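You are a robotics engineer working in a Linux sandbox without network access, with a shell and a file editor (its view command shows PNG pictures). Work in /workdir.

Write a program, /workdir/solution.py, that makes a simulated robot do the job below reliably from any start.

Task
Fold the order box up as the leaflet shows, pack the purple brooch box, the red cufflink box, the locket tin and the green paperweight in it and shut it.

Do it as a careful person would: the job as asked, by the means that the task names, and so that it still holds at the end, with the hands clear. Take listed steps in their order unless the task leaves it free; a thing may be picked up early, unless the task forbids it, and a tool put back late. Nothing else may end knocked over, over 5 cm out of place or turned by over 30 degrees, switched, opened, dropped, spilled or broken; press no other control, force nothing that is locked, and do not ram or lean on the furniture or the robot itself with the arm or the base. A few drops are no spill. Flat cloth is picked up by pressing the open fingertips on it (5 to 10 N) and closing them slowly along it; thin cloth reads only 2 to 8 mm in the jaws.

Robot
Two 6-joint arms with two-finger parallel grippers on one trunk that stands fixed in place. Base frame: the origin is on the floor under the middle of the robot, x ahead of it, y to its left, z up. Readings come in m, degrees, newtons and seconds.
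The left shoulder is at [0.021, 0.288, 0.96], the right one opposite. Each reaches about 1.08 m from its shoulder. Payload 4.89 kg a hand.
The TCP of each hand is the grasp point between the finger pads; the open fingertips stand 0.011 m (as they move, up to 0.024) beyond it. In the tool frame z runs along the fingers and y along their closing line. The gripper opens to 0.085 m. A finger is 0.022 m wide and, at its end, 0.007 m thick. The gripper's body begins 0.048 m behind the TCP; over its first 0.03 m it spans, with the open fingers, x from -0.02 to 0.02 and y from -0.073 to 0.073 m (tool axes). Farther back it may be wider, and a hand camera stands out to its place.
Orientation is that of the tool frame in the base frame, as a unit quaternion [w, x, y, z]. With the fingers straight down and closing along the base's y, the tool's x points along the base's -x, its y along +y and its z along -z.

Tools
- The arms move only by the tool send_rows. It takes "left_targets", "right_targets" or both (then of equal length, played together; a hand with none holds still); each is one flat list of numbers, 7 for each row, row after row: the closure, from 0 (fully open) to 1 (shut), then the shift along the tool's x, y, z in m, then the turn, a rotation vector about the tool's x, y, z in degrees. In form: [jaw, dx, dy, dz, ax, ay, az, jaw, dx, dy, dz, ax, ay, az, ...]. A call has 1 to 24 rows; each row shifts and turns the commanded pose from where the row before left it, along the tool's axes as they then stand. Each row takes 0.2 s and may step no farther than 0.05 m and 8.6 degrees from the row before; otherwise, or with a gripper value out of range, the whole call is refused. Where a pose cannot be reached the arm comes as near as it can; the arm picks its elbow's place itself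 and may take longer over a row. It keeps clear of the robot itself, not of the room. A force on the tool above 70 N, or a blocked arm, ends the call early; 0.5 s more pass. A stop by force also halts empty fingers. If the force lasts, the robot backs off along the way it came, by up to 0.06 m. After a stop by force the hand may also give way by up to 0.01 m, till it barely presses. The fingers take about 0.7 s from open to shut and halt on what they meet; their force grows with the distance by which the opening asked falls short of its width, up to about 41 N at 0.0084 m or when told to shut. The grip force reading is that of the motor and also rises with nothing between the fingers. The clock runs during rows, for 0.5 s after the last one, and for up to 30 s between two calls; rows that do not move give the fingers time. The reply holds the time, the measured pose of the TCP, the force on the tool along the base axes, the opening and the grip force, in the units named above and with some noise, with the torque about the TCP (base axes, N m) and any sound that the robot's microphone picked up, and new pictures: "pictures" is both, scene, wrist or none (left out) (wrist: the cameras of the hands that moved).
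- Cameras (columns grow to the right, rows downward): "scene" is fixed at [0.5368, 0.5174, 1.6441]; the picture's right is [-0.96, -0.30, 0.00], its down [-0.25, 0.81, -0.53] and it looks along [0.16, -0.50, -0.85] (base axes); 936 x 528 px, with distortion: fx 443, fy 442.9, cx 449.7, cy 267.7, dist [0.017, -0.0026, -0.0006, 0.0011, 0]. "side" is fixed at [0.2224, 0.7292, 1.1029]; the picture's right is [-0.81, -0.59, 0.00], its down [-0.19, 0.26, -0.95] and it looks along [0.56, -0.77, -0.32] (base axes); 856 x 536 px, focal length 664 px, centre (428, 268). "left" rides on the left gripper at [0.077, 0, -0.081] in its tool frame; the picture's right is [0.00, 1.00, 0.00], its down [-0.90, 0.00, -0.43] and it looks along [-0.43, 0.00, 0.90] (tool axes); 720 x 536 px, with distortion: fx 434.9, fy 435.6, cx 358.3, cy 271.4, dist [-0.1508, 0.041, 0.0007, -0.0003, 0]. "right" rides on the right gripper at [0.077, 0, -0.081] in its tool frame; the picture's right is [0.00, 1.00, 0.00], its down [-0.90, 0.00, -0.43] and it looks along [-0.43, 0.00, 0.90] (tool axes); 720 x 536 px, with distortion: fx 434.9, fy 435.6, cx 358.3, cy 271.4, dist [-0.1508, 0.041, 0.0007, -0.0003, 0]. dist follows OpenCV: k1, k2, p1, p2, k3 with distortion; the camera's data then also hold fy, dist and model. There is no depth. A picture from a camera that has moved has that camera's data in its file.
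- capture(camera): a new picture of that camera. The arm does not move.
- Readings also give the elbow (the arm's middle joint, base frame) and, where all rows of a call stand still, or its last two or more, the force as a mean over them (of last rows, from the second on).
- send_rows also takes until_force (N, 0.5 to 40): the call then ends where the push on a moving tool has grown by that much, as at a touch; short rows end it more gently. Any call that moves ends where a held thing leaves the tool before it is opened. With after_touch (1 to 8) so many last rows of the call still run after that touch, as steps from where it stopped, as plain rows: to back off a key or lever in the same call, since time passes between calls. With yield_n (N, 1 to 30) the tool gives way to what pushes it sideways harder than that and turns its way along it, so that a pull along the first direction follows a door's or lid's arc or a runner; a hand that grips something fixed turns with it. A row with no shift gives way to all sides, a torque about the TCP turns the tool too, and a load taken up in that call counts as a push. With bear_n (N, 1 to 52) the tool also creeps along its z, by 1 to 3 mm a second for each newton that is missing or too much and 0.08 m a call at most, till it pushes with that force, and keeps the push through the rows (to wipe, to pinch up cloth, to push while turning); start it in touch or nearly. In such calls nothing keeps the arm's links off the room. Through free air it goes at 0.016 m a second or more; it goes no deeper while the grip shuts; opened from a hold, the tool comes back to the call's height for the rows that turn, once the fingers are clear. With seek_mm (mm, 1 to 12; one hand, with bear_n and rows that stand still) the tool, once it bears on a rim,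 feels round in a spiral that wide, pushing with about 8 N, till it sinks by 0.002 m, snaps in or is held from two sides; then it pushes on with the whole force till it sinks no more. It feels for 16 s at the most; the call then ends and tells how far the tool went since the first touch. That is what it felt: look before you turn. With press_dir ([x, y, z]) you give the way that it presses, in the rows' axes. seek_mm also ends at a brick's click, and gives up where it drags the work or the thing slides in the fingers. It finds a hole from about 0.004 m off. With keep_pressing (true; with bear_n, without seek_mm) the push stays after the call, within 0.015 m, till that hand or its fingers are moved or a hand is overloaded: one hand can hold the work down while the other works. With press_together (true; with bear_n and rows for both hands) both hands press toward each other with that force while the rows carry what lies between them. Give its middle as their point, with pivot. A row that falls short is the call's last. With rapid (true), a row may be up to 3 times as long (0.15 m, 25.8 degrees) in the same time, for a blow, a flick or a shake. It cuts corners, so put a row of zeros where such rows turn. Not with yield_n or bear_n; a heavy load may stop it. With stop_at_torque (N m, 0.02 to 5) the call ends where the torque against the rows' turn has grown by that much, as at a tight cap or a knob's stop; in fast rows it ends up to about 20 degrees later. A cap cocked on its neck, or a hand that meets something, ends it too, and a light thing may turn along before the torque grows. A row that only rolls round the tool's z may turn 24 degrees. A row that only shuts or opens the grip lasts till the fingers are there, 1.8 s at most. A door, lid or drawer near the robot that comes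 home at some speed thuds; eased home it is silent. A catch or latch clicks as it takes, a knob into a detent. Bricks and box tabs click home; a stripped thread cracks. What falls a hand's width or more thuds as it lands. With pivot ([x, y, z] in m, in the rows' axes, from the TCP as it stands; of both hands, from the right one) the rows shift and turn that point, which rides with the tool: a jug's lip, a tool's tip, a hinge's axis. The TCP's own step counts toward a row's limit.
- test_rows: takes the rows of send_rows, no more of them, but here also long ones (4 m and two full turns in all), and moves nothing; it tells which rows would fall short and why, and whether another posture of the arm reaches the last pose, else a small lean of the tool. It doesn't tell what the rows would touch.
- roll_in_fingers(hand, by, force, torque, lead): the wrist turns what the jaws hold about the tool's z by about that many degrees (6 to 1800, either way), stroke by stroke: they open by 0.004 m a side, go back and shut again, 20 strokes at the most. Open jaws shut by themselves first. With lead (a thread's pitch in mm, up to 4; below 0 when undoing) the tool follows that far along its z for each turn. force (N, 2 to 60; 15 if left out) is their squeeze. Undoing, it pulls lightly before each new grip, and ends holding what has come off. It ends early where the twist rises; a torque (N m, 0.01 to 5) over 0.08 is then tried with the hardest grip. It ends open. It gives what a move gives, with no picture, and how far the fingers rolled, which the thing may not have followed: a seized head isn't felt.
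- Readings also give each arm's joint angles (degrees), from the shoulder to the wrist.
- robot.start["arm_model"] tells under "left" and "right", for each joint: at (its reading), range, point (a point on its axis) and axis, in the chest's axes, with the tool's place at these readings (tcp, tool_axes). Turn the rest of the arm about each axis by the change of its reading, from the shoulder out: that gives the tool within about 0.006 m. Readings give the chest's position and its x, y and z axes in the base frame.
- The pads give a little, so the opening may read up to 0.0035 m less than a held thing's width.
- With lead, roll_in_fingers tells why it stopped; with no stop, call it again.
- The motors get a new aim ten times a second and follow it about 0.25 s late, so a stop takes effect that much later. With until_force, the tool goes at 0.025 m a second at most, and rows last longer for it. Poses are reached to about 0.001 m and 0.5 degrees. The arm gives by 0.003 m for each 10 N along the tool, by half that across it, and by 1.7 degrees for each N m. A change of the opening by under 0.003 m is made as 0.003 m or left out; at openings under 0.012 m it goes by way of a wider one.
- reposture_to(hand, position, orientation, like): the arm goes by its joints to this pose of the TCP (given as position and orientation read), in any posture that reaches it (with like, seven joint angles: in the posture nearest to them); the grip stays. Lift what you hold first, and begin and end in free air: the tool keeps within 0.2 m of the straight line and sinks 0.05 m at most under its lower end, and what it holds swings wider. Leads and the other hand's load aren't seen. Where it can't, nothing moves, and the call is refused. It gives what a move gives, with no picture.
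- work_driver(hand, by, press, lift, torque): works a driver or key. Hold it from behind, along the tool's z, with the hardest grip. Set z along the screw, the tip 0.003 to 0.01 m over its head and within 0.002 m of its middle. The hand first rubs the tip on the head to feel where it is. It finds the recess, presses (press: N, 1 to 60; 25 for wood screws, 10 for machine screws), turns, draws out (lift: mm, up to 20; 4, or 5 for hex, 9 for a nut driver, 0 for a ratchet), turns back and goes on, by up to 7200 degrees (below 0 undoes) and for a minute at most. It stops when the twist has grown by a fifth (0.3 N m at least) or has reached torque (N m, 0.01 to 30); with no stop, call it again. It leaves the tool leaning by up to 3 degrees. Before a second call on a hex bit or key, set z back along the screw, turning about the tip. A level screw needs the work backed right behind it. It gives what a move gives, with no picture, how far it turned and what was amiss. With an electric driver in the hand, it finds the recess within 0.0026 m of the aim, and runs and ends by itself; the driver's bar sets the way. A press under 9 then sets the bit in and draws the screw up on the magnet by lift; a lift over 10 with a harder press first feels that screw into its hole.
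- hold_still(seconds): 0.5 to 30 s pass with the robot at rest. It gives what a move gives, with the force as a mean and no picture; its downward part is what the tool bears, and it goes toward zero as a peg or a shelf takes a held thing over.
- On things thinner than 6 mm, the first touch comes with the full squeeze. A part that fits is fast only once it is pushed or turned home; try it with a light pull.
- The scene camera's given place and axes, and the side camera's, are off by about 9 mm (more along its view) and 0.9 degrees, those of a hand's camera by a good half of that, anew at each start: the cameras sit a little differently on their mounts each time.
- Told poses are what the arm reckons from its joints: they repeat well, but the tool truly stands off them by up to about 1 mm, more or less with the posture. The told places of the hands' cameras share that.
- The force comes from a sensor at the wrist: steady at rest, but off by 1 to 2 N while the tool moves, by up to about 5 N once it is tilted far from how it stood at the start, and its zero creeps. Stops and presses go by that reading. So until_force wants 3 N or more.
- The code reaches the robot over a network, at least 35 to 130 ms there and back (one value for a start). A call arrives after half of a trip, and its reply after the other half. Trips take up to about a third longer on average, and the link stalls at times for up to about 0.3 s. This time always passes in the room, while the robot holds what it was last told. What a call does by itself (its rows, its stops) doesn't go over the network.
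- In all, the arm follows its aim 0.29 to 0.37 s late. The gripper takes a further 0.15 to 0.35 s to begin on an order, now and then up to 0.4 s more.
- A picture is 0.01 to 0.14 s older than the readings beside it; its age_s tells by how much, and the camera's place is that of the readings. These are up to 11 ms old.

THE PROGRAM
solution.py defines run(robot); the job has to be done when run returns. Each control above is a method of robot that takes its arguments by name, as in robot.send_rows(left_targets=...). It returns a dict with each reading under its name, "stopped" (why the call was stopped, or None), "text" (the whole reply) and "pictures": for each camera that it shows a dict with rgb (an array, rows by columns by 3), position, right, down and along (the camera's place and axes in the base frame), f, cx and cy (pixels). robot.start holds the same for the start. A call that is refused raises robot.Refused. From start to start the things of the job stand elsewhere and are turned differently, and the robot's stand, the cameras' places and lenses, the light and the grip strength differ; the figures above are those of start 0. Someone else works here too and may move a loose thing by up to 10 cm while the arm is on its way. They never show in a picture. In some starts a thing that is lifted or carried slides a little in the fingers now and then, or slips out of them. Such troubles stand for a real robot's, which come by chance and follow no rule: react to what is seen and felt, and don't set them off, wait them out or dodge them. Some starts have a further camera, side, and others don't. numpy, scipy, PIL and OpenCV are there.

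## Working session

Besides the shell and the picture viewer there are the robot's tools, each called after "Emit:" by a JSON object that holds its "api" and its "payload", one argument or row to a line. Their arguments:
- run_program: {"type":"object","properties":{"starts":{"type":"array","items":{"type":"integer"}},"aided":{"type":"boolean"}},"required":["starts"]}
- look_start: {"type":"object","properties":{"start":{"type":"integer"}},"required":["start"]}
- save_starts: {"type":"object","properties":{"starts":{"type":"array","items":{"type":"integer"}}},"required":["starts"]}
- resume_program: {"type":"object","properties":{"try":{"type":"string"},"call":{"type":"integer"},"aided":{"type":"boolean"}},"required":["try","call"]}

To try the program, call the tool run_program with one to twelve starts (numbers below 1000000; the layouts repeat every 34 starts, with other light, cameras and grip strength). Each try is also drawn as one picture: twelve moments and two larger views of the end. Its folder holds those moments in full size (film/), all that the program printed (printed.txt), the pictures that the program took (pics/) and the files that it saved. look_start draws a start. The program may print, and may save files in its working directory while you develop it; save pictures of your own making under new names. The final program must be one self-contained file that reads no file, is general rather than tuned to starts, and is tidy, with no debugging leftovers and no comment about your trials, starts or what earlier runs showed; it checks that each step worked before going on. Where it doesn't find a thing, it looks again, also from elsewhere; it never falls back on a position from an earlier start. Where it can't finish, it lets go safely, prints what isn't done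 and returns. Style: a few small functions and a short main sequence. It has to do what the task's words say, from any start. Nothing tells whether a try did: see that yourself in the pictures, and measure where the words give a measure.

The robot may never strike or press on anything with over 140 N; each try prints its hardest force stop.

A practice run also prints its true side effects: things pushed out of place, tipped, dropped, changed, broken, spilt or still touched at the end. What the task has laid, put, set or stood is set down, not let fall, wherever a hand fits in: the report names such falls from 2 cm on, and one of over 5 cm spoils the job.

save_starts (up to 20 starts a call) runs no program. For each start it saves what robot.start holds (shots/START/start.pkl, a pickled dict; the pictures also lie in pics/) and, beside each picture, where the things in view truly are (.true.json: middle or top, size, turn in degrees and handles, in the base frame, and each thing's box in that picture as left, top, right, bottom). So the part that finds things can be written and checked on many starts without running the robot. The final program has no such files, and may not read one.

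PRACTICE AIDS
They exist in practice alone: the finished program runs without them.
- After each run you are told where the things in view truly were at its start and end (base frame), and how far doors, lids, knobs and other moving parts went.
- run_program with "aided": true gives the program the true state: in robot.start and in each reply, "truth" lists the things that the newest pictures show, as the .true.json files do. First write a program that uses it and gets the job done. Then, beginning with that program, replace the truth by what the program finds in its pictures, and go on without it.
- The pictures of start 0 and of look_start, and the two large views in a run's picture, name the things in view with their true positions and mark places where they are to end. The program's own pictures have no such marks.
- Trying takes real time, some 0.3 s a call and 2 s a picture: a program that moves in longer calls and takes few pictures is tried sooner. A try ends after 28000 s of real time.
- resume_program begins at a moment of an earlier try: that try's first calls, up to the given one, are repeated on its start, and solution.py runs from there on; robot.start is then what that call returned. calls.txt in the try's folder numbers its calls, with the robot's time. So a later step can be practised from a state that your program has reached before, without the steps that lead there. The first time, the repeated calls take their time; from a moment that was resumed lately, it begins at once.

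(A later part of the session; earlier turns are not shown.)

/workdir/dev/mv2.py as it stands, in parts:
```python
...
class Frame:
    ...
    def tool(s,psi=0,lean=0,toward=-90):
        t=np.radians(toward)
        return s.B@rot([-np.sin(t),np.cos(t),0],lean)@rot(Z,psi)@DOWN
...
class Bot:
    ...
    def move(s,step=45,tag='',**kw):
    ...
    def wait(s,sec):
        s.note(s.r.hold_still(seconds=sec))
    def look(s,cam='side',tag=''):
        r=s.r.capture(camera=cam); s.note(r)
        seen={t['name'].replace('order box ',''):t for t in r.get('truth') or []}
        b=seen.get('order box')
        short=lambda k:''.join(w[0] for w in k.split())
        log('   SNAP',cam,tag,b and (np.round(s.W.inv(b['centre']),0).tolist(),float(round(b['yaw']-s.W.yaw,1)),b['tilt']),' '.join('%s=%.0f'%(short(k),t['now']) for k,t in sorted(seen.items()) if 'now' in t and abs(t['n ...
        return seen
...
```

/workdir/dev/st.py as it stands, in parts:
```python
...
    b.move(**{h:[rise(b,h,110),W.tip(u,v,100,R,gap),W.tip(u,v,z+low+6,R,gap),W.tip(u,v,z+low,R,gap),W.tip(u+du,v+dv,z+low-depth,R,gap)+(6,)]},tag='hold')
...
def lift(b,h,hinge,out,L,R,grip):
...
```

```bash
cd /workdir; ls; ls dev runs; cat dev/mk.sh; cat dev/lg; cat dev/base0.py; cat dev/mv2.py; cat dev/st.py
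```

```text
dev
pics
runs
shots
solution.py
start0
dev:
base0.py
ex1.py
ex2.py
ex3.py
ex4.py
ex5.py
ex6.py
ex7.py
geo.py
kin.py
lay.py
lg
mk.sh
mv0.py
mv1.py
mv2.py
poses.npy
st.py
tr.py
view.py

runs:
003_start0
004_start0
005_start11
006_start11
007_start0
008_start0
009_start0
010_start0
011_start0
012_start0
013_start0
014_start0
015_start0
016_start0
017_start0
018_start0
018_start13
#!/bin/bash
# usage: mk.sh stage...
cd /workdir/dev
cat base0.py mv2.py st.py > ../solution.py
cat >> ../solution.py <<X
def run(robot):
    b=Bot(robot)
    for name in "$*".split():
        log('=====',name); tlocate(b,('side','scene')); globals()['s_'+name](b)
    tlocate(b,('side','scene'))
X
#!/bin/bash
cd /workdir/runs; d=$(ls -d * | tail -1); echo $d; sed -E 's/ +/ /g; s/\[ /[/g; s/ \]/]/g' $d/log.txt | grep -E "${1:-.}" | cut -c1-${2:-170}; date
import numpy as np, cv2
from scipy.spatial.transform import Rotation as Rot, Slerp

def quat_R(q): return Rot.from_quat([q[1],q[2],q[3],q[0]]).as_matrix()
def R_quat(R):
    q=Rot.from_matrix(R).as_quat(); return [q[3],q[0],q[1],q[2]]
def unit(v):
    v=np.asarray(v,float); return v/np.linalg.norm(v)
def rot(axis,deg): return Rot.from_rotvec(unit(axis)*np.radians(deg)).as_matrix()
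def frame(z,y):
    z=unit(z); y=np.asarray(y,float); y=unit(y-z*(y@z)); return np.column_stack([np.cross(y,z),y,z])
DOWN=frame([0,0,-1],[0,1,0])
def ray(pic,uv):
    K=np.array([[pic['f'],0,pic['cx']],[0,pic.get('fy',pic['f']),pic['cy']],[0,0,1.]])
    d=np.array(pic.get('dist',np.zeros(5)),float)
    n=cv2.undistortPointsIter(np.asarray(uv,float).reshape(-1,1,2),K,d,None,None,(3,30,1e-9)).reshape(-1,2)
    return n[:,:1]*np.array(pic['right'])+n[:,1:]*np.array(pic['down'])+np.array(pic['along'])
def on_plane(pic,uv,z):
    r=ray(pic,uv); p=np.array(pic['position']); return p+r*((z-p[2])/r[:,2:3])
def project(pic,P):
    P=np.asarray(P,float).reshape(-1,3)-np.array(pic['position'])
    x=P@np.array(pic['right']);y=P@np.array(pic['down']);z=P@np.array(pic['along'])
    x=x/z;y=y/z
    k1,k2,p1,p2,k3=pic.get('dist',np.zeros(5)); r2=x*x+y*y; g=1+k1*r2+k2*r2*r2+k3*r2**3
    xd=x*g+2*p1*x*y+p2*(r2+2*x*x); yd=y*g+p1*(r2+2*y*y)+2*p2*x*y
    return np.column_stack([pic['f']*xd+pic['cx'],pic.get('fy',pic['f'])*yd+pic['cy']])
HANDS=('left','right')
Z=np.array([0,0,1.])
def tip_len(gap): return -0.0327+np.sqrt(0.0572**2-(gap/2000-0.0057)**2)
np.set_printoptions(suppress=True)
def log(*a):
    with open('log.txt','a') as f: print(*a,file=f)
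class Frame:
    def __init__(s,x,y,yaw): s.c=np.array([x,y,0.74]); s.yaw=yaw; s.B=rot(Z,yaw)
    def __call__(s,u,v,z): return s.c+s.B@np.array([u,v,z])/1000
    def inv(s,p): return s.B.T@(np.array(p)-s.c)*1000
    def tool(s,psi=0,lean=0,toward=-90):
        t=np.radians(toward)
        return s.B@rot([-np.sin(t),np.cos(t),0],lean)@rot(Z,psi)@DOWN
    def tip(s,u,v,z,R,gap=0): return (s(u,v,z)-R[:,2]*tip_len(gap),R,gap)
class Bot:
    def __init__(s,robot):
        s.r=robot; s.last=robot.start; s.W=Frame(0,0,0)
        if 'left_position' not in s.last: s.last=robot.hold_still(seconds=0.5)
        s.cmd={h:s.pose(h) for h in HANDS}
        s.gap={h:float(np.clip(s.last[h+'_finger_gap']*1000,0,85)) for h in HANDS}
        for h in HANDS:
            if s.gap[h]<3: s.gap[h]=0.
    def note(s,r):
        if 'left_position' in r: s.last=r
        return r
    def pose(s,h): return np.array(s.last[h+'_position']),quat_R(s.last[h+'_orientation'])
    def tip(s,h):
        p,R=s.pose(h); return p+R[:,2]*tip_len(min(85,s.last[h+'_finger_gap']*1000))
    def force(s,h): return np.array(s.last.get(h+'_mean force',s.last[h+'_force']))
    def steps(s,h,way,step):
        p0,R0=s.cmd[h]; out=[]
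        for w in way:
            p,R,gap=w[:3]; st=(w[3] if len(w)>3 else step)/1000
            rv=Rot.from_matrix(R0.T@R).as_rotvec()
            n=int(max(1,np.ceil(np.linalg.norm(p-p0)/st-1e-6),np.ceil(np.degrees(np.linalg.norm(rv))/8.4)))
            out+=[(p0+(p-p0)*(i+1)/n,R0@Rot.from_rotvec(rv*(i+1)/n).as_matrix(),gap) for i in range(n)]
            p0,R0=p,R
        return out
    def move(s,step=45,tag='',**kw):
        for attempt in range(1):
            ways={h:s.steps(h,kw.pop(h),step) for h in HANDS if h in kw}
        n=max(map(len,ways.values()))
        for h in ways: ways[h]+=ways[h][-1:]*(n-len(ways[h]))
        i=0; tries=0
        while i<n:
            rows={}
            for h in ways:
                rows[h]=[]
                for p,R,gap in ways[h][i:i+24]:
                    p0,R0=s.cmd[h]
                    rows[h]+=[1-gap/85,*(R0.T@(p-p0)),*Rot.from_matrix(R0.T@R).as_rotvec(degrees=True)]
                    s.cmd[h]=(p,R); s.gap[h]=gap
            s.note(s.r.send_rows(**{h+'_targets':[float(x) for x in rows[h]] for h in rows},pictures='none',**kw))
            stop=s.last['stopped'] or ('out of reach' in s.last['text'] and 'OUT OF REACH')
            for h in ways:
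                if np.linalg.norm(s.force(h))<3.5 and s.last[h+'_grip_force']<1e9 and s.tip(h)[2]>0.745: s.cmd[h]=(s.pose(h)[0],s.cmd[h][1])
            if stop or 'bear_n' in kw:
                for h in ways: s.cmd[h]=s.pose(h)
            if stop and 'left the tool' in stop and tries<3:
                tries+=1; k=i+int(re.search(r'row (\d+)',stop).group(1))-1
                ways={h:s.steps(h,ways[h][k:],49) for h in ways}; n=max(map(len,ways.values())); i=0
                for h in ways: ways[h]+=ways[h][-1:]*(n-len(ways[h]))
                continue
            if stop and 'until_force' not in kw: log('!!!!',s.last['text'][-400:]); raise RuntimeError(stop)
            if stop: break
            i+=24
        for h in ways:
            p,R=s.pose(h)
            log('%6.1f'%s.last['clock'],tag,h[0],'tip',np.round(s.W.inv(s.tip(h)),1),'err',np.round(s.W.B.T@(p-ways[h][-1][0])*1000,1),'a%.1f'%np.degrees(Rot.from_matrix(R.T@ways[h][-1][1]).magnitude()),'F',np.round(s.W.B.T@s.force(h),1),'g%.1f'%(1000*s.last[h+'_finger_gap']),(stop or '')[:70],s.extra())
        return s.last
    def extra(s):
        known=('clock','left_','right_','chest','left joints','right joints','stopped')
        return ' | '.join(l for l in s.last['text'].split('\n') if not l.startswith(known))[:300]
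    def wait(s,sec):
        s.note(s.r.hold_still(seconds=sec))
    def look(s,cam='side',tag=''):
        r=s.r.capture(camera=cam); s.note(r)
        seen={t['name'].replace('order box ',''):t for t in r.get('truth') or []}
        b=seen.get('order box')
        short=lambda k:''.join(w[0] for w in k.split())
        log('   SNAP',cam,tag,b and (np.round(s.W.inv(b['centre']),0).tolist(),float(round(b['yaw']-s.W.yaw,1)),b['tilt']),' '.join('%s=%.0f'%(short(k),t['now']) for k,t in sorted(seen.items()) if 'now' in t and abs(t['now'])>0.7))
        return seen
PIV={'order box':(0,0),'left side':(-94.5,0),'right side':(94.5,0),'front wall':(0,-86.6),'back wall':(0,86.6)}
def tlocate(b,cams=('side',)):
    seen={}
    for cam in cams: seen.update(b.look(cam))
    piv=dict(PIV); flat=lambda n:n in seen and abs(seen[n]['now'])<2
    if flat('back wall'):
        piv['lid']=(0,135.6)
        if flat('lid'): piv['lid flap']=(0,298.7)
    if flat('front wall'): piv['wall top']=(0,-135.5)
    A=[];Y=[]
    for n,(u,v) in piv.items():
        if n in seen:
            p=seen[n].get('pivot',seen[n]['centre']); A+=[[1,0,u/1e3,-v/1e3],[0,1,v/1e3,u/1e3]]; Y+=p[:2]
    for n,t in seen.items():
        if n in('back wall','lid','lid flap','front wall','wall top','inner wall'):
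            a=np.array(t['axis'][:2]); sg=1 if n in('back wall','lid','lid flap') else -1
            A+=[[0,0,.1,0],[0,0,0,.1]]; Y+=list(sg*a*.1); break
    x,y,cs,sn=np.linalg.lstsq(np.array(A),np.array(Y),rcond=None)[0]
    b.W=Frame(x,y,np.degrees(np.arctan2(sn,cs))); b.seen=seen
    log('   LOC %.4f %.4f %.1f'%(x,y,b.W.yaw),len(A)//2)
    return b.W
import re
def rise(b,h,z):
    p,R=b.cmd[h]; return (np.r_[p[:2],max(p[2],0.74+z/1000)],R,b.gap[h])
def hold(b,h,u,v,R,gap=50,z=3,depth=25,bias=(0,0)):
    W=b.W; low=11*abs(R[2,0]); du,dv=np.array(bias)*4.5-(2,0)
    b.move(**{h:[rise(b,h,110),W.tip(u,v,100,R,gap),W.tip(u,v,z+low+6,R,gap),W.tip(u,v,z+low,R,gap),W.tip(u+du,v+dv,z+low-depth,R,gap)+(6,)]},tag='hold')
def release(b,h,du=0,dv=0,z=120):
    p,R,g=rise(b,h,z)
    b.move(**{h:[(p,R,g),(p+b.W.B@[du/1e3,dv/1e3,0],R,g)]},tag='release')
def lift(b,h,hinge,out,L,R,grip):
    W=b.W; hinge=np.array(hinge,float); out=np.array(out,float)
    P=lambda w,z,*st:W.tip(*(hinge+out*(w+11)),z+1.5,R)+st
    b.move(**{h:[rise(b,h,110),P(L+9,90),P(L+9,8)]})
    b.move(**{h:[P(L+9,-1.5,5),P(L+9,-1.5)]},tag='beside')
    f0=b.force(h); push=lambda:(W.B.T@(b.force(h)-f0))[:2]@out
    w=L-grip/3; sink=3+max(0,0.1*grip*(W.B[:2,:2]@out)[0])
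    for k in range(4):
        b.move(**{h:[P(w,-1.5-sink,4)]*3},tag='edge')
        if push()>0.85*grip: break
        w-=np.clip((grip-push())/2,2,5)
    e=(W.inv(b.tip(h))[:2]-hinge)@out-11; d=e-w
    log('edge at',e,'expected',L,'d',d,'N',push())
    hinge+=out*(e+0.8-L); d+=0.8
    way=[P(L*np.cos(a)-d*k,L*np.sin(a)-1.5-sink,3) for a,k in zip(np.radians([8,16,24,32,42]),(1,1,1,0.9,0.6))]
    return P,way,push,out*(e+0.8-L)
def fold(b,hinge,out,L,top,R,secs=0,r=36,grip=24):
    P,way,push,shift=lift(b,'left',hinge,out,L,R,grip)
    def A(a,*st):
        a=np.radians(a); return P(r*np.cos(a)+1.5*np.sin(a),r*np.sin(a)-1.5*np.cos(a),*st)
    b.move(left=way+[A(70,6),A(90,6),A(90),A(90),A(90)],tag='up')
    log('push',push())
    b.move(left=[A(a,6) for a in np.linspace(90,top,int((top-90)/12)+2)[1:]]+[A(top)]*2,tag='over')
    for k in range(secs//10): b.wait(10); log('creep',np.round(b.force('left'),2))
    if DEBUG: b.look(tag='over')
    b.move(left=[A(a,15) for a in np.linspace(top,90,4)[1:]]+[P(8,L+15,20),P(8,90)],tag='back')
    return shift
def shifted(b,d): b.W=Frame(*b.W(*d,0)[:2],b.W.yaw)
def ear(b,su,sv,top=166,secs=0):
    W=b.W
    R=lambda a:W.tool(0,8*np.clip((120-a)/60,0,1),90-90*su)
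    def E(a,z=12,out=0):
        t=np.radians(a); e=np.array([-np.sin(t),np.cos(t)]); n=np.array([np.cos(t),np.sin(t)])
        p=np.array([97+out,83.2])+e*38+n*(1.5+11*abs(n[0])+7*abs(n[1]))
        return W.tip(su*p[0],sv*p[1],z,R(a))
    b.move(left=[rise(b,'left',110),E(0,85,16),E(0,12,12)],tag='ear')
    if DEBUG>1:
        for a in (20,40,60,80,100,120): b.move(left=[E(a)+(8,)]*3,tag='a%d'%a)
    b.move(left=[E(a)+(8,) for a in np.linspace(0 if DEBUG<2 else 125,top,14 if DEBUG<2 else 4)]+[E(top)]*2,tag='swept')
    if secs: b.wait(secs)
    if DEBUG: b.look(tag='swept')
    b.move(left=[E(top,12,-10),E(top,90,-20)+(20,)],tag='back')
def carry(b,G):
    W=b.W; K=lambda F,z,gap,u=-94.5:F.tip(u,20,z,F.tool(90),gap)
    b.move(left=[rise(b,'left',110),K(W,90,50,-100),K(W,18,50,-100),K(W,18,0),K(W,18,0),K(W,18,0),K(W,18,0)],tag='pinch')
    b.move(left=[K(G,18,0)],step=12,tag='carry')
    b.W=G
    b.move(left=[K(G,18,45)]*4+[K(G,90,45,-98)],tag='let go')
def s_near(b):
    hold(b,'right',0,-20,b.W.tool(90,25),bias=(-1,0))
    shifted(b,fold(b,(-94.5,0),(-1,0),49.5,135,b.W.tool(0),secs=30))
    release(b,'right',0,-100)
def s_carry(b):
    carry(b,Frame(0.735,0.18,0))
def s_far(b):
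    hold(b,'right',0,-20,b.W.tool(90,25),bias=(1,0))
    shifted(b,fold(b,(94.5,0),(1,0),49.5,135,b.W.tool(0),secs=50))
    b.look()
    ear(b,1,1,secs=2); ear(b,-1,1,secs=2)
    release(b,'right')
def s_ears(b):
    hold(b,'right',-35,-168,b.W.tool(90,20),gap=60)
    ear(b,1,-1,152)
    hold(b,'right',35,-168,b.W.tool(90,20),gap=60)
    ear(b,-1,-1,152)
    release(b,'right',0,-60)
DEBUG=1

def s_t1(b):
    W=b.W; R=W.tool(0); L=49.5
    hold(b,'right',0,-20,b.W.tool(90,25))
    P=lambda w,z,*st:W.tip(-94.5-(w+11),0,z+1.5,R)+st
    b.move(left=[rise(b,'left',110),P(L+9,90),P(L+9,8),P(L+9,-1.5,5),P(L+9,-1.5)],tag='beside')
    for d in (2,5,8): b.move(left=[P(L-d,-2.5,3)]*3,tag='push%d'%d)
    b.look('left')
    for a in (4,8,12,16,20,25,30,40,50):
        r=np.radians(a); b.move(left=[P(L*np.cos(r)-8,L*np.sin(r)-3,4)]*3,tag='a%d'%a); b.look('left')

def s_t2(b):
    hold(b,'right',0,-20,b.W.tool(90,25),bias=(1,0))
    shifted(b,fold(b,(94.5,0),(1,0),49.5,135,b.W.tool(0),secs=50))
    b.look()
    W=b.W; R=W.tool(0); su,sv=-1,1
    def E(a,r=42,z=7,*st):
        a=np.radians(a); e=np.array([-np.sin(a),np.cos(a)]); n=np.array([np.cos(a),np.sin(a)])
        p=np.array([94.5,83.2])+e*r+n*(1.5+11*abs(n[0])+7*abs(n[1]))
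        return W.tip(su*p[0],sv*p[1],z,R)+st
    b.move(left=[rise(b,'left',110),W.tip(su*135,sv*122,90,R),W.tip(su*135,sv*122,7,R)],tag='ear')
    for a in (0,13,26,39,52,70,90,110,130,150,160):
        b.move(left=[E(a,38,7,8)]*3,tag='a%d'%a)
        if a in(13,39,70,110,160): b.look()

def s_front(b):
    W=b.W; L=104
    b.move(right=[W.tip(0,-215,130,W.tool(90))])
    hold(b,'left',0,40,W.tool(-90,20,90),gap=40,depth=20,bias=(0,-0.5))
    P,way,push,shift=lift(b,'right',(0,-86.6),(0,-1),L,W.tool(90),14)
    way=way[:3]+[P(L*np.cos(a)-k,L*np.sin(a)-12,9) for a,k in zip(np.radians([35,50,65,80]),(4,0,0,0))]
    b.move(right=way+[P(0,88,9)]*3,tag='up'); b.look()
    for w,z in((-15,85),(-28,76),(-37,64),(-40,53)):
        b.move(right=[P(w,z,6)]*3,tag='over'); b.look()
    b.move(right=[P(-25,75,15),P(10,90,15),P(70,90,20),P(90,110)],tag='back'); b.look()
def s_roll(b):
    W=b.W
    def G(v,z,lean,gap,*st):
        R=W.tool(0,lean)
        return (W(0,v,z)+R[:,1]*gap/2000-R[:,2]*tip_len(gap),R,gap)+st
    b.move(right=[G(-215,90,25,42),G(-210,50,25,42)],tag='behind')
    for v,z,lean,gap in((-140,50,25,42),(-110,48,25,42),(-95,44,25,42),(-88.5,35,25,42),(-88.5,34,12,42),(-88.5,33,0,42),(-88.5,27,0,36),(-88.5,20,0,32),(-88.5,18,0,22),(-88.5,16,0,14),(-88.5,16,0,8)):
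        b.move(right=[G(v,z,lean,gap,7)]*4,tag='roll'); b.look()
    b.move(right=[G(-88.5,16,0,8)[:2]+(0,)]*4,tag='squeeze'); b.look()
    b.move(right=[G(-88.5,16,0,8)[:2]+(30,)]*4,tag='open'); b.look()
    release(b,'right',0,-60); release(b,'left',0,60)
```

```bash
cd /workdir; ls runs/017_start0 runs/017_start0/pics runs/018_start0 | head -100; sed -E 's/ +/ /g; s/\[ /[/g; s/ \]/]/g' runs/017_start0/log.txt | cut -c1-200; sed -E 's/ +/ /g; s/\[ /[/g; s/ \]/]/g' runs/018_start0/log.txt | cut -c1-200
```

```text
runs/017_start0:
calls.txt
film
film.png
log.txt
pics
printed.txt
solution.py

runs/017_start0/pics:
106_side.json
106_side.png
107_scene.json
107_scene.png
118_side.json
118_side.png
120_side.json
120_side.png
122_side.json
122_side.png
124_side.json
124_side.png
127_side.json
127_side.png
129_side.json
129_side.png
130_side.json
130_side.png
131_scene.json
131_scene.png
134_side.json
134_side.png
136_side.json
136_side.png
139_side.json
139_side.png
141_side.json
141_side.png
143_side.json
143_side.png
145_side.json
145_side.png
147_side.json
147_side.png
149_side.json
149_side.png
152_side.json
152_side.png
154_side.json
154_side.png
156_side.json
156_side.png
158_side.json
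158_side.png
161_side.json
161_side.png
165_side.json
165_side.png
166_scene.json
166_scene.png

runs/018_start0:
calls.txt
film
film.png
log.txt
pics
printed.txt
solution.py
===== front
 SNAP side ([738.0, 180.0, 2.0], 0.0, 0) lbe=94 lfe=78 ls=71 rbe=92 rfe=78 rs=71
 SNAP scene ([738.0, 180.0, 2.0], 0.0, 0) lbe=94 lfe=78 ls=71 rbe=92 rfe=78 rs=71
 LOC 0.7376 0.1804 -0.2 7
 162.2 r tip [-0.2 -214.3 129.8] err [-0.2 0.7 -0.2] a0.1 F [0.8 -0.2 -0.6] g0.0 
 166.8 hold l tip [0.4 40.1 5.1] err [2.4 2.3 18.] a0.3 F [-4.6 4.4 38.9] g42.4 
 169.3 r tip [-0. -211.4 10.1] err [0. -0.8 0.6] a0.1 F [-0.7 -0.1 -0.2] g0.0 
 170.9 beside r tip [0.2 -210.3 0.3] err [0.2 0.3 0.3] a0.1 F [0.5 0.3 -0.2] g0.0 
 172.8 edge r tip [0.7 -200.5 0.4] err [0.7 -3.4 3.4] a0.4 F [-1.9 -9.1 8.4] g0.0 
 174.2 edge r tip [0.7 -200.5 0.4] err [0.8 -5.6 3.4] a0.7 F [-3.9 -13.9 9.4] g0.0 
edge at 102.91242842886828 expected 104 d 5.874001208031615 N 14.228876520949264
 182.4 up r tip [-0.7 -96.4 90.1] err [-0.7 1. 0.6] a0.2 F [0.6 -1.1 2.7] g0.0 
 SNAP side ([0.0, -0.0, 1.0], 0.2, 0) fw=69 iw=11 lbe=94 lfe=81 ls=71 rbe=92 rfe=81 rs=71 wt=38
 184.2 over r tip [0.5 -82.1 86.3] err [0.5 0.2 -0.2] a0.1 F [0.1 -1. 2.3] g0.0 
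 SNAP side ([0.0, -0.0, 1.0], 0.2, 0) fw=81 iw=9 lbe=94 lfe=86 ls=71 rbe=92 rfe=86 rs=71 wt=36
 186.1 over r tip [-0.7 -68.7 77.9] err [-0.7 0.6 0.4] a0.1 F [0.4 -0.2 3.9] g0.0 
 SNAP side ([0.0, -0.0, 1.0], 0.2, 0) fw=93 iw=9 lbe=94 lfe=104 ls=72 rbe=92 rfe=104 rs=72 wt=35
 187.9 over r tip [-0.5 -60.4 67.8] err [-0.5 -0.1 2.3] a0.1 F [-1. -1.4 7.3] g0.0 
 SNAP side ([0.0, -0.0, 1.0], 0.2, 0) fw=96 iw=13 lbe=94 lfe=115 ls=74 rbe=92 rfe=115 rs=74 wt=47
 189.6 over r tip [-0.4 -57.4 62.] err [-0.5 -0.2 7.5] a0.3 F [-3.8 -4.4 17.1] g0.0 
 SNAP side ([0.0, -0.0, 1.0], 0.2, 0) fw=96 iw=19 lbe=94 lfe=121 ls=76 rbe=92 rfe=122 rs=76 wt=51
 192.2 back r tip [-0.1 -186.9 111.] err [-0.1 0.4 -0.5] a0.1 F [-0.3 -0.1 0.1] g0.0 
 SNAP side ([0.0, -0.0, 1.0], 0.2, 0) fw=52 iw=6 lbe=94 lfe=78 ls=76 rbe=92 rfe=78 rs=76 wt=24
===== roll
 SNAP side ([0.0, -0.0, 1.0], 0.2, 0) fw=52 iw=6 lbe=94 lfe=78 ls=76 rbe=92 rfe=78 rs=76 wt=24
 SNAP scene ([0.0, -0.0, 1.0], 0.2, 0) fw=52 iw=6 lbe=94 lfe=78 ls=76 rbe=92 rfe=78 rs=76 wt=24
 LOC 0.7384 0.1804 -0.2 6
 195.9 behind r tip [-0.3 -191.4 58.7] err [-0.3 -0.4 -0.1] a0.2 F [1.5 -0.2 -0.9] g41.6 
 199.5 roll r tip [-0.5 -121.1 58.9] err [-0.4 -0.1 0.1] a0.3 F [2.2 -1.4 -0.4] g41.6 
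 SNAP side ([1.0, -0.0, 1.0], 0.2, 0) fw=73 iw=6 lbe=94 lfe=84 ls=74 rbe=92 rfe=84 rs=74 wt=27
 201.9 roll r tip [-0.1 -91.2 57.] err [0. -0.2 0.2] a0.4 F [1.1 -2.5 0.1] g42.0 
 SNAP side ([1.0, -0.0, 1.0], 0.2, 0) fw=94 iw=7 lbe=94 lfe=103 ls=74 rbe=92 rfe=103 rs=74 wt=32
 204.0 roll r tip [0. -75.9 54.7] err [0.1 0.1 1.6] a0.1 F [1.2 -2.3 3.4] g43.6 
 SNAP side ([1.0, -0.0, 1.0], 0.2, 0) fw=95 iw=10 lbe=94 lfe=109 ls=74 rbe=92 rfe=109 rs=74 wt=40
 206.5 roll r tip [0.3 -69.2 47.5] err [0.3 0.5 3.3] a0.2 F [2.4 -0.8 6.4] g44.8 
 SNAP side ([1.0, -0.0, 1.0], 0.2, 0) fw=95 iw=11 lbe=94 lfe=111 ls=74 rbe=92 rfe=111 rs=74 wt=45
 208.4 roll r tip [0.5 -67.8 41.6] err [0.5 0.2 2.6] a0.2 F [1.4 -1.2 6.2] g46.0 
 SNAP side ([1.0, -0.0, 1.0], 0.2, 0) fw=95 iw=12 lbe=94 lfe=111 ls=75 rbe=92 rfe=111 rs=75 wt=46
 210.2 roll r tip [0.6 -68.2 36.1] err [0.5 -0.6 2.5] a0.4 F [1.1 -4. 6.7] g46.4 
 SNAP side ([1.0, -0.0, 1.0], 0.2, 0) fw=95 iw=14 lbe=94 lfe=115 ls=75 rbe=92 rfe=116 rs=76 wt=49
 211.9 roll r tip [0.6 -71.1 34.5] err [0.5 -0.3 6.3] a0.8 F [0.2 -3.1 12.7] g44.8 
 SNAP side ([1.0, -0.0, 1.0], 0.2, 0) fw=92 iw=19 lbe=94 lfe=110 ls=76 rbe=92 rfe=110 rs=76 wt=51
 213.5 roll r tip [0.5 -72. 33.2] err [0.4 0.8 11.5] a0.9 F [-2.9 -2.5 22.4] g45.2 
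 SNAP side ([1.0, -0.0, 1.0], 0.2, 0) fw=90 iw=21 lbe=94 lfe=110 ls=76 rbe=92 rfe=109 rs=76 wt=51
 215.2 roll r tip [0.7 -75.5 31.9] err [0.5 2.1 11.5] a0.5 F [-1.1 1.9 20.8] g45.6 
 SNAP side ([1.0, -0.0, 1.0], 0.2, 0) fw=86 iw=27 lbe=94 lfe=104 ls=76 rbe=92 rfe=104 rs=76 wt=52
 216.8 roll r tip [1. -80.2 30.4] err [0.7 1.4 11.8] a0.6 F [-1.4 0.4 22.] g45.6 
 SNAP side ([1.0, -0.0, 1.0], 0.2, 0) fw=80 iw=36 lbe=94 lfe=98 ls=76 rbe=92 rfe=98 rs=76 wt=49
 218.5 roll r tip [1.1 -83.6 29.4] err [0.9 0.9 10.8] a0.6 F [-3.2 0.5 20.9] g45.2 
 SNAP side ([1.0, -0.0, 1.0], 0.2, 0) fw=76 iw=46 lbe=94 lfe=93 ls=77 rbe=92 rfe=92 rs=77 wt=44
 225.0 squeeze r tip [1. -85.1 28.2] err [0.9 -0.5 9.6] a0.6 F [-3.1 -1.4 19.5] g45.2 
 SNAP side ([1.0, -0.0, 1.0], 0.2, 0) fw=75 iw=49 lbe=94 lfe=91 ls=78 rbe=92 rfe=91 rs=78 wt=44
 232.3 open r tip [1.3 -85. 28.3] err [1.1 -0.4 9.8] a0.7 F [-1.1 0.8 0.8] g44.8 
 SNAP side ([1.0, -0.0, 1.0], 0.2, 0) fw=75 iw=50 lbe=94 lfe=91 ls=78 rbe=92 rfe=90 rs=78 wt=42
 236.3 release r tip [0.9 -144. 96.8] err [-0.2 0.8 0.5] a0.3 F [0.6 1.1 0.] g30.0 
 239.0 release l tip [-0.1 100.5 116.2] err [2.5 2.8 17.5] a0.6 F [-0.5 -0.4 0.4] g40.0 
 SNAP side ([1.0, -0.0, 1.0], 0.2, 0) fw=54 iw=28 lbe=94 lfe=78 ls=77 rbe=92 rfe=79 wt=28
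 SNAP scene ([1.0, -0.0, 1.0], 0.2, 0) fw=54 iw=28 lbe=94 lfe=78 ls=77 rbe=92 rfe=79 wt=28
 LOC 0.7393 0.1801 -0.4 6
===== near
 SNAP side ([765.0, 91.0, 1.0], 8.0, 0) 
 SNAP scene ([765.0, 91.0, 1.0], 8.0, 0) 
 LOC 0.7648 0.0909 8.2 7
 5.2 hold r tip [-1.8 -19.8 7.] err [4.3 0.4 23.6] a1.2 F [0.8 1.2 41.4] g54.0 
 8.3 l tip [-163.7 0.1 9.7] err [0.3 0.1 0.2] a0.2 F [-0. -0.1 0.1] g0.0 
 9.7 beside l tip [-163.7 -0.7 0.4] err [0.3 -0.7 0.4] a0.2 F [0.2 -0.2 0.3] g0.0 
 11.8 edge l tip [-154.1 -0.6 -2.1] err [-6.6 -0.6 0.9] a1.1 F [-19.5 1.2 6.] g0.0 
 13.2 edge l tip [-153.3 -0.5 -2.3] err [-8. -0.5 0.7] a1.2 F [-22.1 1.1 6.1] g0.0 
edge at 47.781757996952365 expected 49.5 d 8.454488897882605 N 22.28508523112007
 19.7 up l tip [-106.2 -0.7 37.] err [-0.1 -0.7 -0.5] a0.1 F [-3.3 0.2 0.1] g0.0 
push 3.5082109474617673
 22.5 over l tip [-80.3 -0.1 29.9] err [-0.1 -0.1 1.9] a0.2 F [-3.7 -1.9 2.] g0.0 
creep [-3.01 -2.3 1.8]
creep [-2.84 -2.18 1.7]
creep [-2.82 -2.07 1.69]
 SNAP side over ([3.0, -0.0, 1.0], -0.2, 0) ls=130
 56.4 back l tip [-112.5 0.5 91.7] err [0. 0.5 0.2] a0.2 F [-0. -0.2 -0.4] g0.0 
 59.2 release r tip [-7.3 -119.5 100.9] err [0.2 0.5 -0.1] a0.3 F [2. 0.6 -1.2] g50.8 
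===== carry
 SNAP side ([0.0, -1.0, 2.0], -0.2, 0) ls=77
 SNAP scene ([0.0, -1.0, 2.0], -0.2, 0) ls=77
 LOC 0.7659 0.0901 7.9 7
 64.7 pinch l tip [-94.3 19.7 18.7] err [0.1 -0.2 0.8] a0.4 F [0.6 -0.3 0.8] g2.8 
 67.4 carry l tip [-108.4 125.9 18.6] err [0.7 -0.1 0.7] a0.2 F [1. -1.7 3.] g2.8 
 69.4 let go l tip [-97.4 19.7 89.6] err [0.5 -0.2 -0.4] a0.2 F [0.6 -0.5 -0.4] g44.8 
===== far
 SNAP side ([1.0, 0.0, 1.0], 0.0, 0) ls=77
 SNAP scene ([1.0, 0.0, 1.0], 0.0, 0) ls=77
 LOC 0.7358 0.1802 0.0 7
 73.9 hold r tip [1.5 -20.2 7.1] err [-0.7 -0.1 23.7] a1.0 F [-8.5 -3.1 39.7] g53.6 
 78.4 l tip [164.3 0.5 10.4] err [0.3 0.4 0.9] a0.1 F [0.5 -0.4 0.2] g0.0 
 80.0 beside l tip [163.9 -0.7 0.2] err [-0.1 -0.8 0.2] a0.1 F [0.3 -0. 0.5] g0.0 
 82.1 edge l tip [154.4 0.1 -0.4] err [6.8 0.1 5.] a1.4 F [19.4 -2.1 4.] g0.0 
 83.5 edge l tip [154.2 0.2 -0.3] err [8.9 0.2 5.1] a1.7 F [26.2 -1.6 2.8] g0.0 
edge at 48.70182184705959 expected 49.5 d 9.62723064203027 N 25.92938010436284
 90.0 up l tip [106.8 -0.4 37.5] err [-0.2 -0.5 -0.] a0.2 F [4. -0.7 -1.5] g0.0 
push 3.6897121278266187
 92.8 over l tip [82.1 -0.4 29.7] err [0.9 -0.4 1.7] a0.4 F [3.9 -0.7 2.6] g0.0 
creep [3.82 -0.7 1.9]
creep [3.89 -0.4 1.48]
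creep [4.05 -0.23 1.3]
creep [4.07 -0.1 1.24]
creep [4.05 0.01 1.23]
 SNAP side over ([1.0, 1.0, 1.0], -0.0, 0) ls=77 rs=132
 147.8 back l tip [113.2 0.3 91.1] err [-0.3 0.2 -0.4] a0.2 F [0.4 -0.5 -0.4] g0.0 
 SNAP side ([1.0, 1.0, 1.0], -0.0, 0) ls=77 rs=79
 149.9 ear l tip [121.2 120.8 12.7] err [-0.2 -0.3 0.7] a0.3 F [0.5 -0.1 0.] g0.0 
 156.6 swept l tip [74.3 49.5 12.] err [-0.1 -0.1 -0.] a0.2 F [-0.3 -0.3 0.5] g0.0 
 SNAP side swept ([1.0, 1.0, 1.0], -0.0, 0) ls=77 rbe=164 rs=74
 161.0 back l tip [54.3 48.9 89.9] err [-0.2 -0.7 -0.1] a0.3 F [0.3 -0.4 0.4] g0.0 
 163.5 ear l tip [-121.6 121.7 11.5] err [-0. 0.6 -0.5] a0.3 F [0.3 -0.3 0.6] g0.0 
 170.2 swept l tip [-73.9 49.4 12.5] err [0.4 -0.2 0.5] a0.4 F [0.8 0.2 0.2] g0.0 
 SNAP side swept ([1.0, 1.0, 1.0], -0.0, 0) lbe=166 ls=73 rbe=95 rs=73
 174.7 back l tip [-54.6 49.5 89.] err [-0.3 0. -1.] a0.4 F [0.5 -0.6 -0.6] g0.0 
 177.1 release r tip [3.1 -20.4 100.3] err [0.7 -0.4 -0.5] a0.1 F [1.3 -0.9 -1.3] g50.0 
===== ears
 SNAP side ([1.0, 1.0, 1.0], -0.0, 0) lbe=95 ls=72 rbe=95 rs=73
 SNAP scene ([1.0, 1.0, 1.0], -0.0, 0) lbe=95 ls=72 rbe=95 rs=73
 LOC 0.7374 0.1814 0.2 7
 180.6 hold r tip [-35. -167.6 5.8] err [2. 0.8 23.] a0.1 F [-4.8 -2.6 44.1] g64.4 
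 183.4 ear l tip [121.2 -121.6 14.] err [-0.3 -0.3 2.] a0.3 F [0.5 0.3 0.1] g0.0 
 189.0 swept l tip [66.7 -55.9 11.] err [0.3 0.7 -1.] a0.4 F [-0.5 -1. 0.3] g0.0 
 SNAP side swept ([-0.0, -0.0, 2.0], -0.2, 0) lbe=95 ls=72 rbe=95 rfe=152 rs=77
 190.9 back l tip [46.2 -56.3 89.5] err [-0.2 0.3 -0.5] a0.4 F [0.6 -0.3 0.2] g0.0 
 195.1 hold r tip [35.6 -167.9 5.9] err [2.5 0.4 23.1] a0.4 F [-2.8 0.3 42.3] g64.4 
 197.4 ear l tip [-121.6 -121.8 12.6] err [-0.2 -0.5 0.6] a0.3 F [0.2 -0.8 0.4] g0.0 
 203.0 swept l tip [-65.7 -56.8 11.5] err [0.5 -0.2 -0.5] a0.4 F [0.5 -1.1 0.2] g0.0 
 SNAP side swept ([-0.0, -0.0, 2.0], -0.2, 0) lbe=95 lfe=150 ls=76 rbe=95 rfe=80 rs=73
 204.8 back l tip [-47.1 -55.7 89.6] err [-0.8 0.9 -0.4] a0.3 F [0.1 -0.7 0.] g0.0 
 207.5 release r tip [32.7 -228.1 102.2] err [-0.3 -0.1 0.1] a0.2 F [1.9 -0.3 -0.8] g60.0 
 SNAP side ([-0.0, -0.0, 2.0], -0.2, 0) lbe=95 lfe=78 ls=72 rbe=95 rfe=80 rs=73
 SNAP scene ([-0.0, -0.0, 2.0], -0.2, 0) lbe=95 lfe=78 ls=72 rbe=95 rfe=80 rs=73
 LOC 0.7368 0.1808 0.0 7
```

View /workdir/start0/pics/000_side.png

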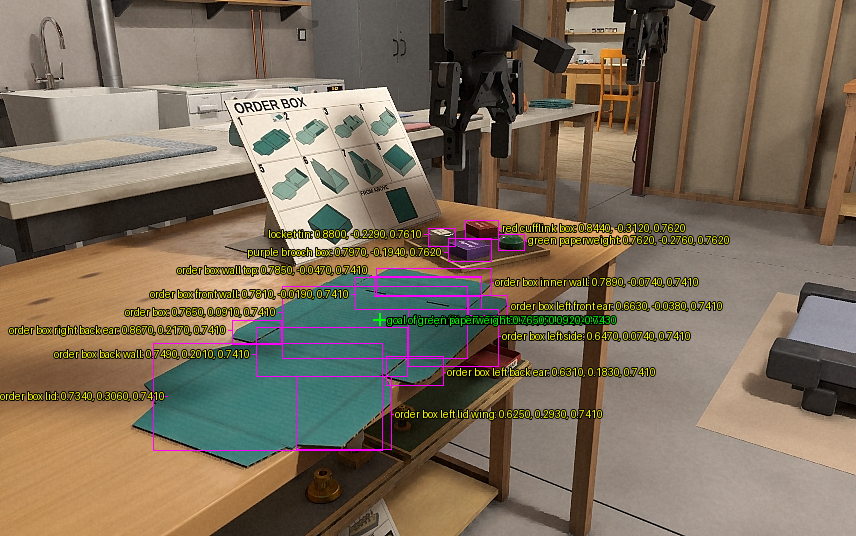

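```bash
cd /workdir; cat > dev/sheet.py <<'E'
import sys,glob,cv2,numpy as np
# usage: sheet.py rundir cam x0 y0 x1 y1 cols scale [ids]
d,cam=sys.argv[1:3]; x0,y0,x1,y1,cols=map(int,sys.argv[3:8]); sc=float(sys.argv[8])
if d=='last': d=sorted(glob.glob('/workdir/runs/*'))[-1]
fs=sorted(glob.glob(f'{d}/pics/*_{cam}.png'))
if len(sys.argv)>9:
    a=sys.argv[9]
    if ':' in a: fs=eval('fs[%s]'%a)
    else: fs=[f for f in fs if int(f.split('/')[-1].split('_')[0]) in list(map(int,a.split(',')))]
ims=[]
for f in fs:
    im=cv2.imread(f)[y0:y1,x0:x1]; im=cv2.resize(im,None,fx=sc,fy=sc,interpolation=cv2.INTER_CUBIC)
    im=(255*(im/255.)**0.7).astype(np.uint8)
    cv2.putText(im,f.split('/')[-1][:-4],(3,15),0,0.5,(0,255,255),1); ims.append(im)
while len(ims)%cols: ims.append(ims[0]*0)
cv2.imwrite('/tmp/s.png',np.vstack([np.hstack(ims[i:i+cols]) for i in range(0,len(ims),cols)]))
print(len(fs))
E
python3 dev/sheet.py runs/017_start0 side 180 150 540 440 3 1.5 106,118,122,127,130,139,145,154,165
```

```text
9
```

View /tmp/s.png

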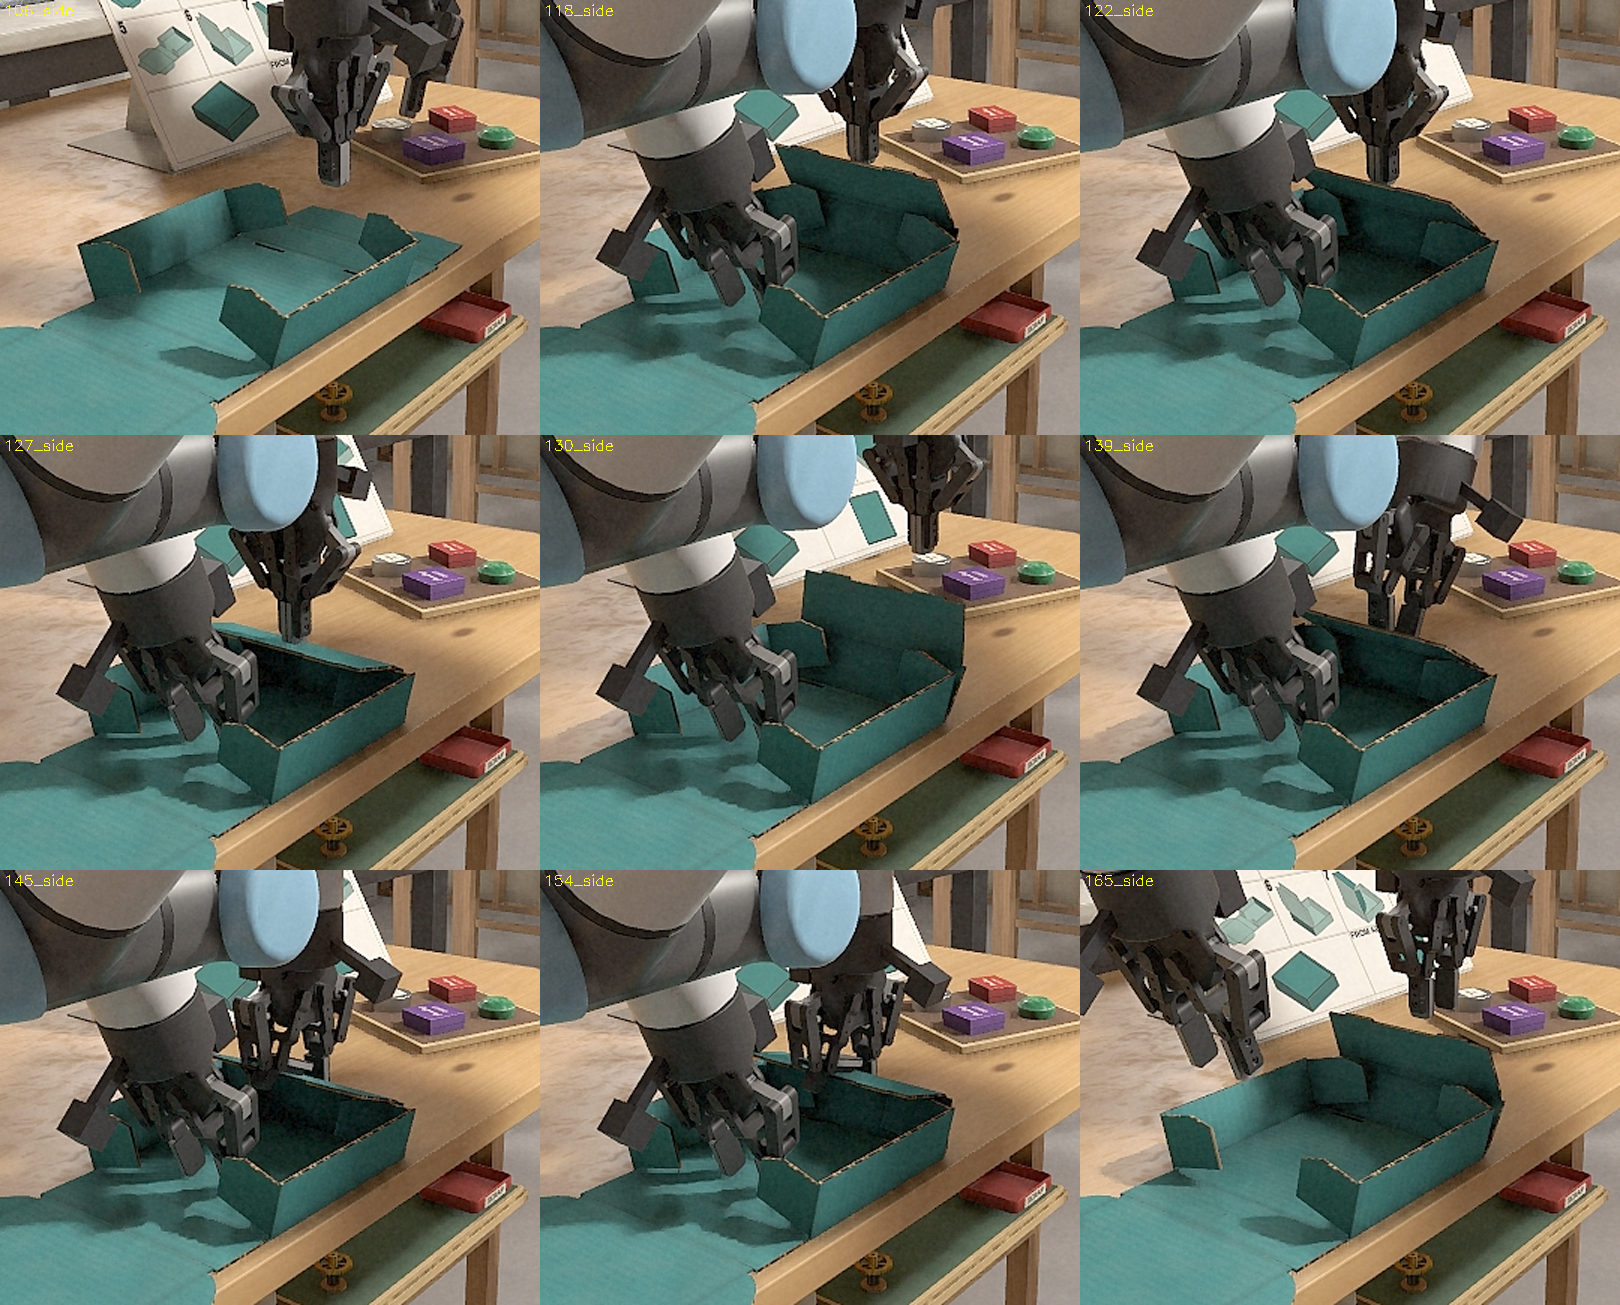

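```bash
cd /workdir; cat >> dev/st.py <<'E'

def s_t3(b):
    W=b.W
    hold(b,'right',0,-35,W.tool(90,25),gap=44,bias=(-1,0))
    r=38
    P,way,push,shift=lift(b,'left',(-94.5,10),(-1,0),49.5,W.tool(0),24)
    def A(a,*st):
        a=np.radians(a); return P(r*np.cos(a)+1.5*np.sin(a),r*np.sin(a)-1.5*np.cos(a),*st)
    b.move(left=way+[A(70,6),A(90,6),A(90),A(90),A(90)],tag='up')
    b.move(left=[A(a,6) for a in (102,114,126,135)]+[A(135)]*2,tag='over'); b.look()
    for a in (145,153,160,166):
        b.move(left=[A(a,3)]*3,tag='over%d'%a); b.wait(8); b.look()
        b.move(left=[A(x,12) for x in (135,110,90)]+[A(75,8)]*2,tag='back'); b.wait(1); b.look()
        b.move(left=[A(x,12) for x in (90,110,135)])
    b.move(left=[A(x,12) for x in (110,90)]+[P(8,65,20),P(8,90)],tag='back'); b.wait(10); b.look(); b.look('left')
E
dev/mk.sh t3
```

```text
(no output)
```

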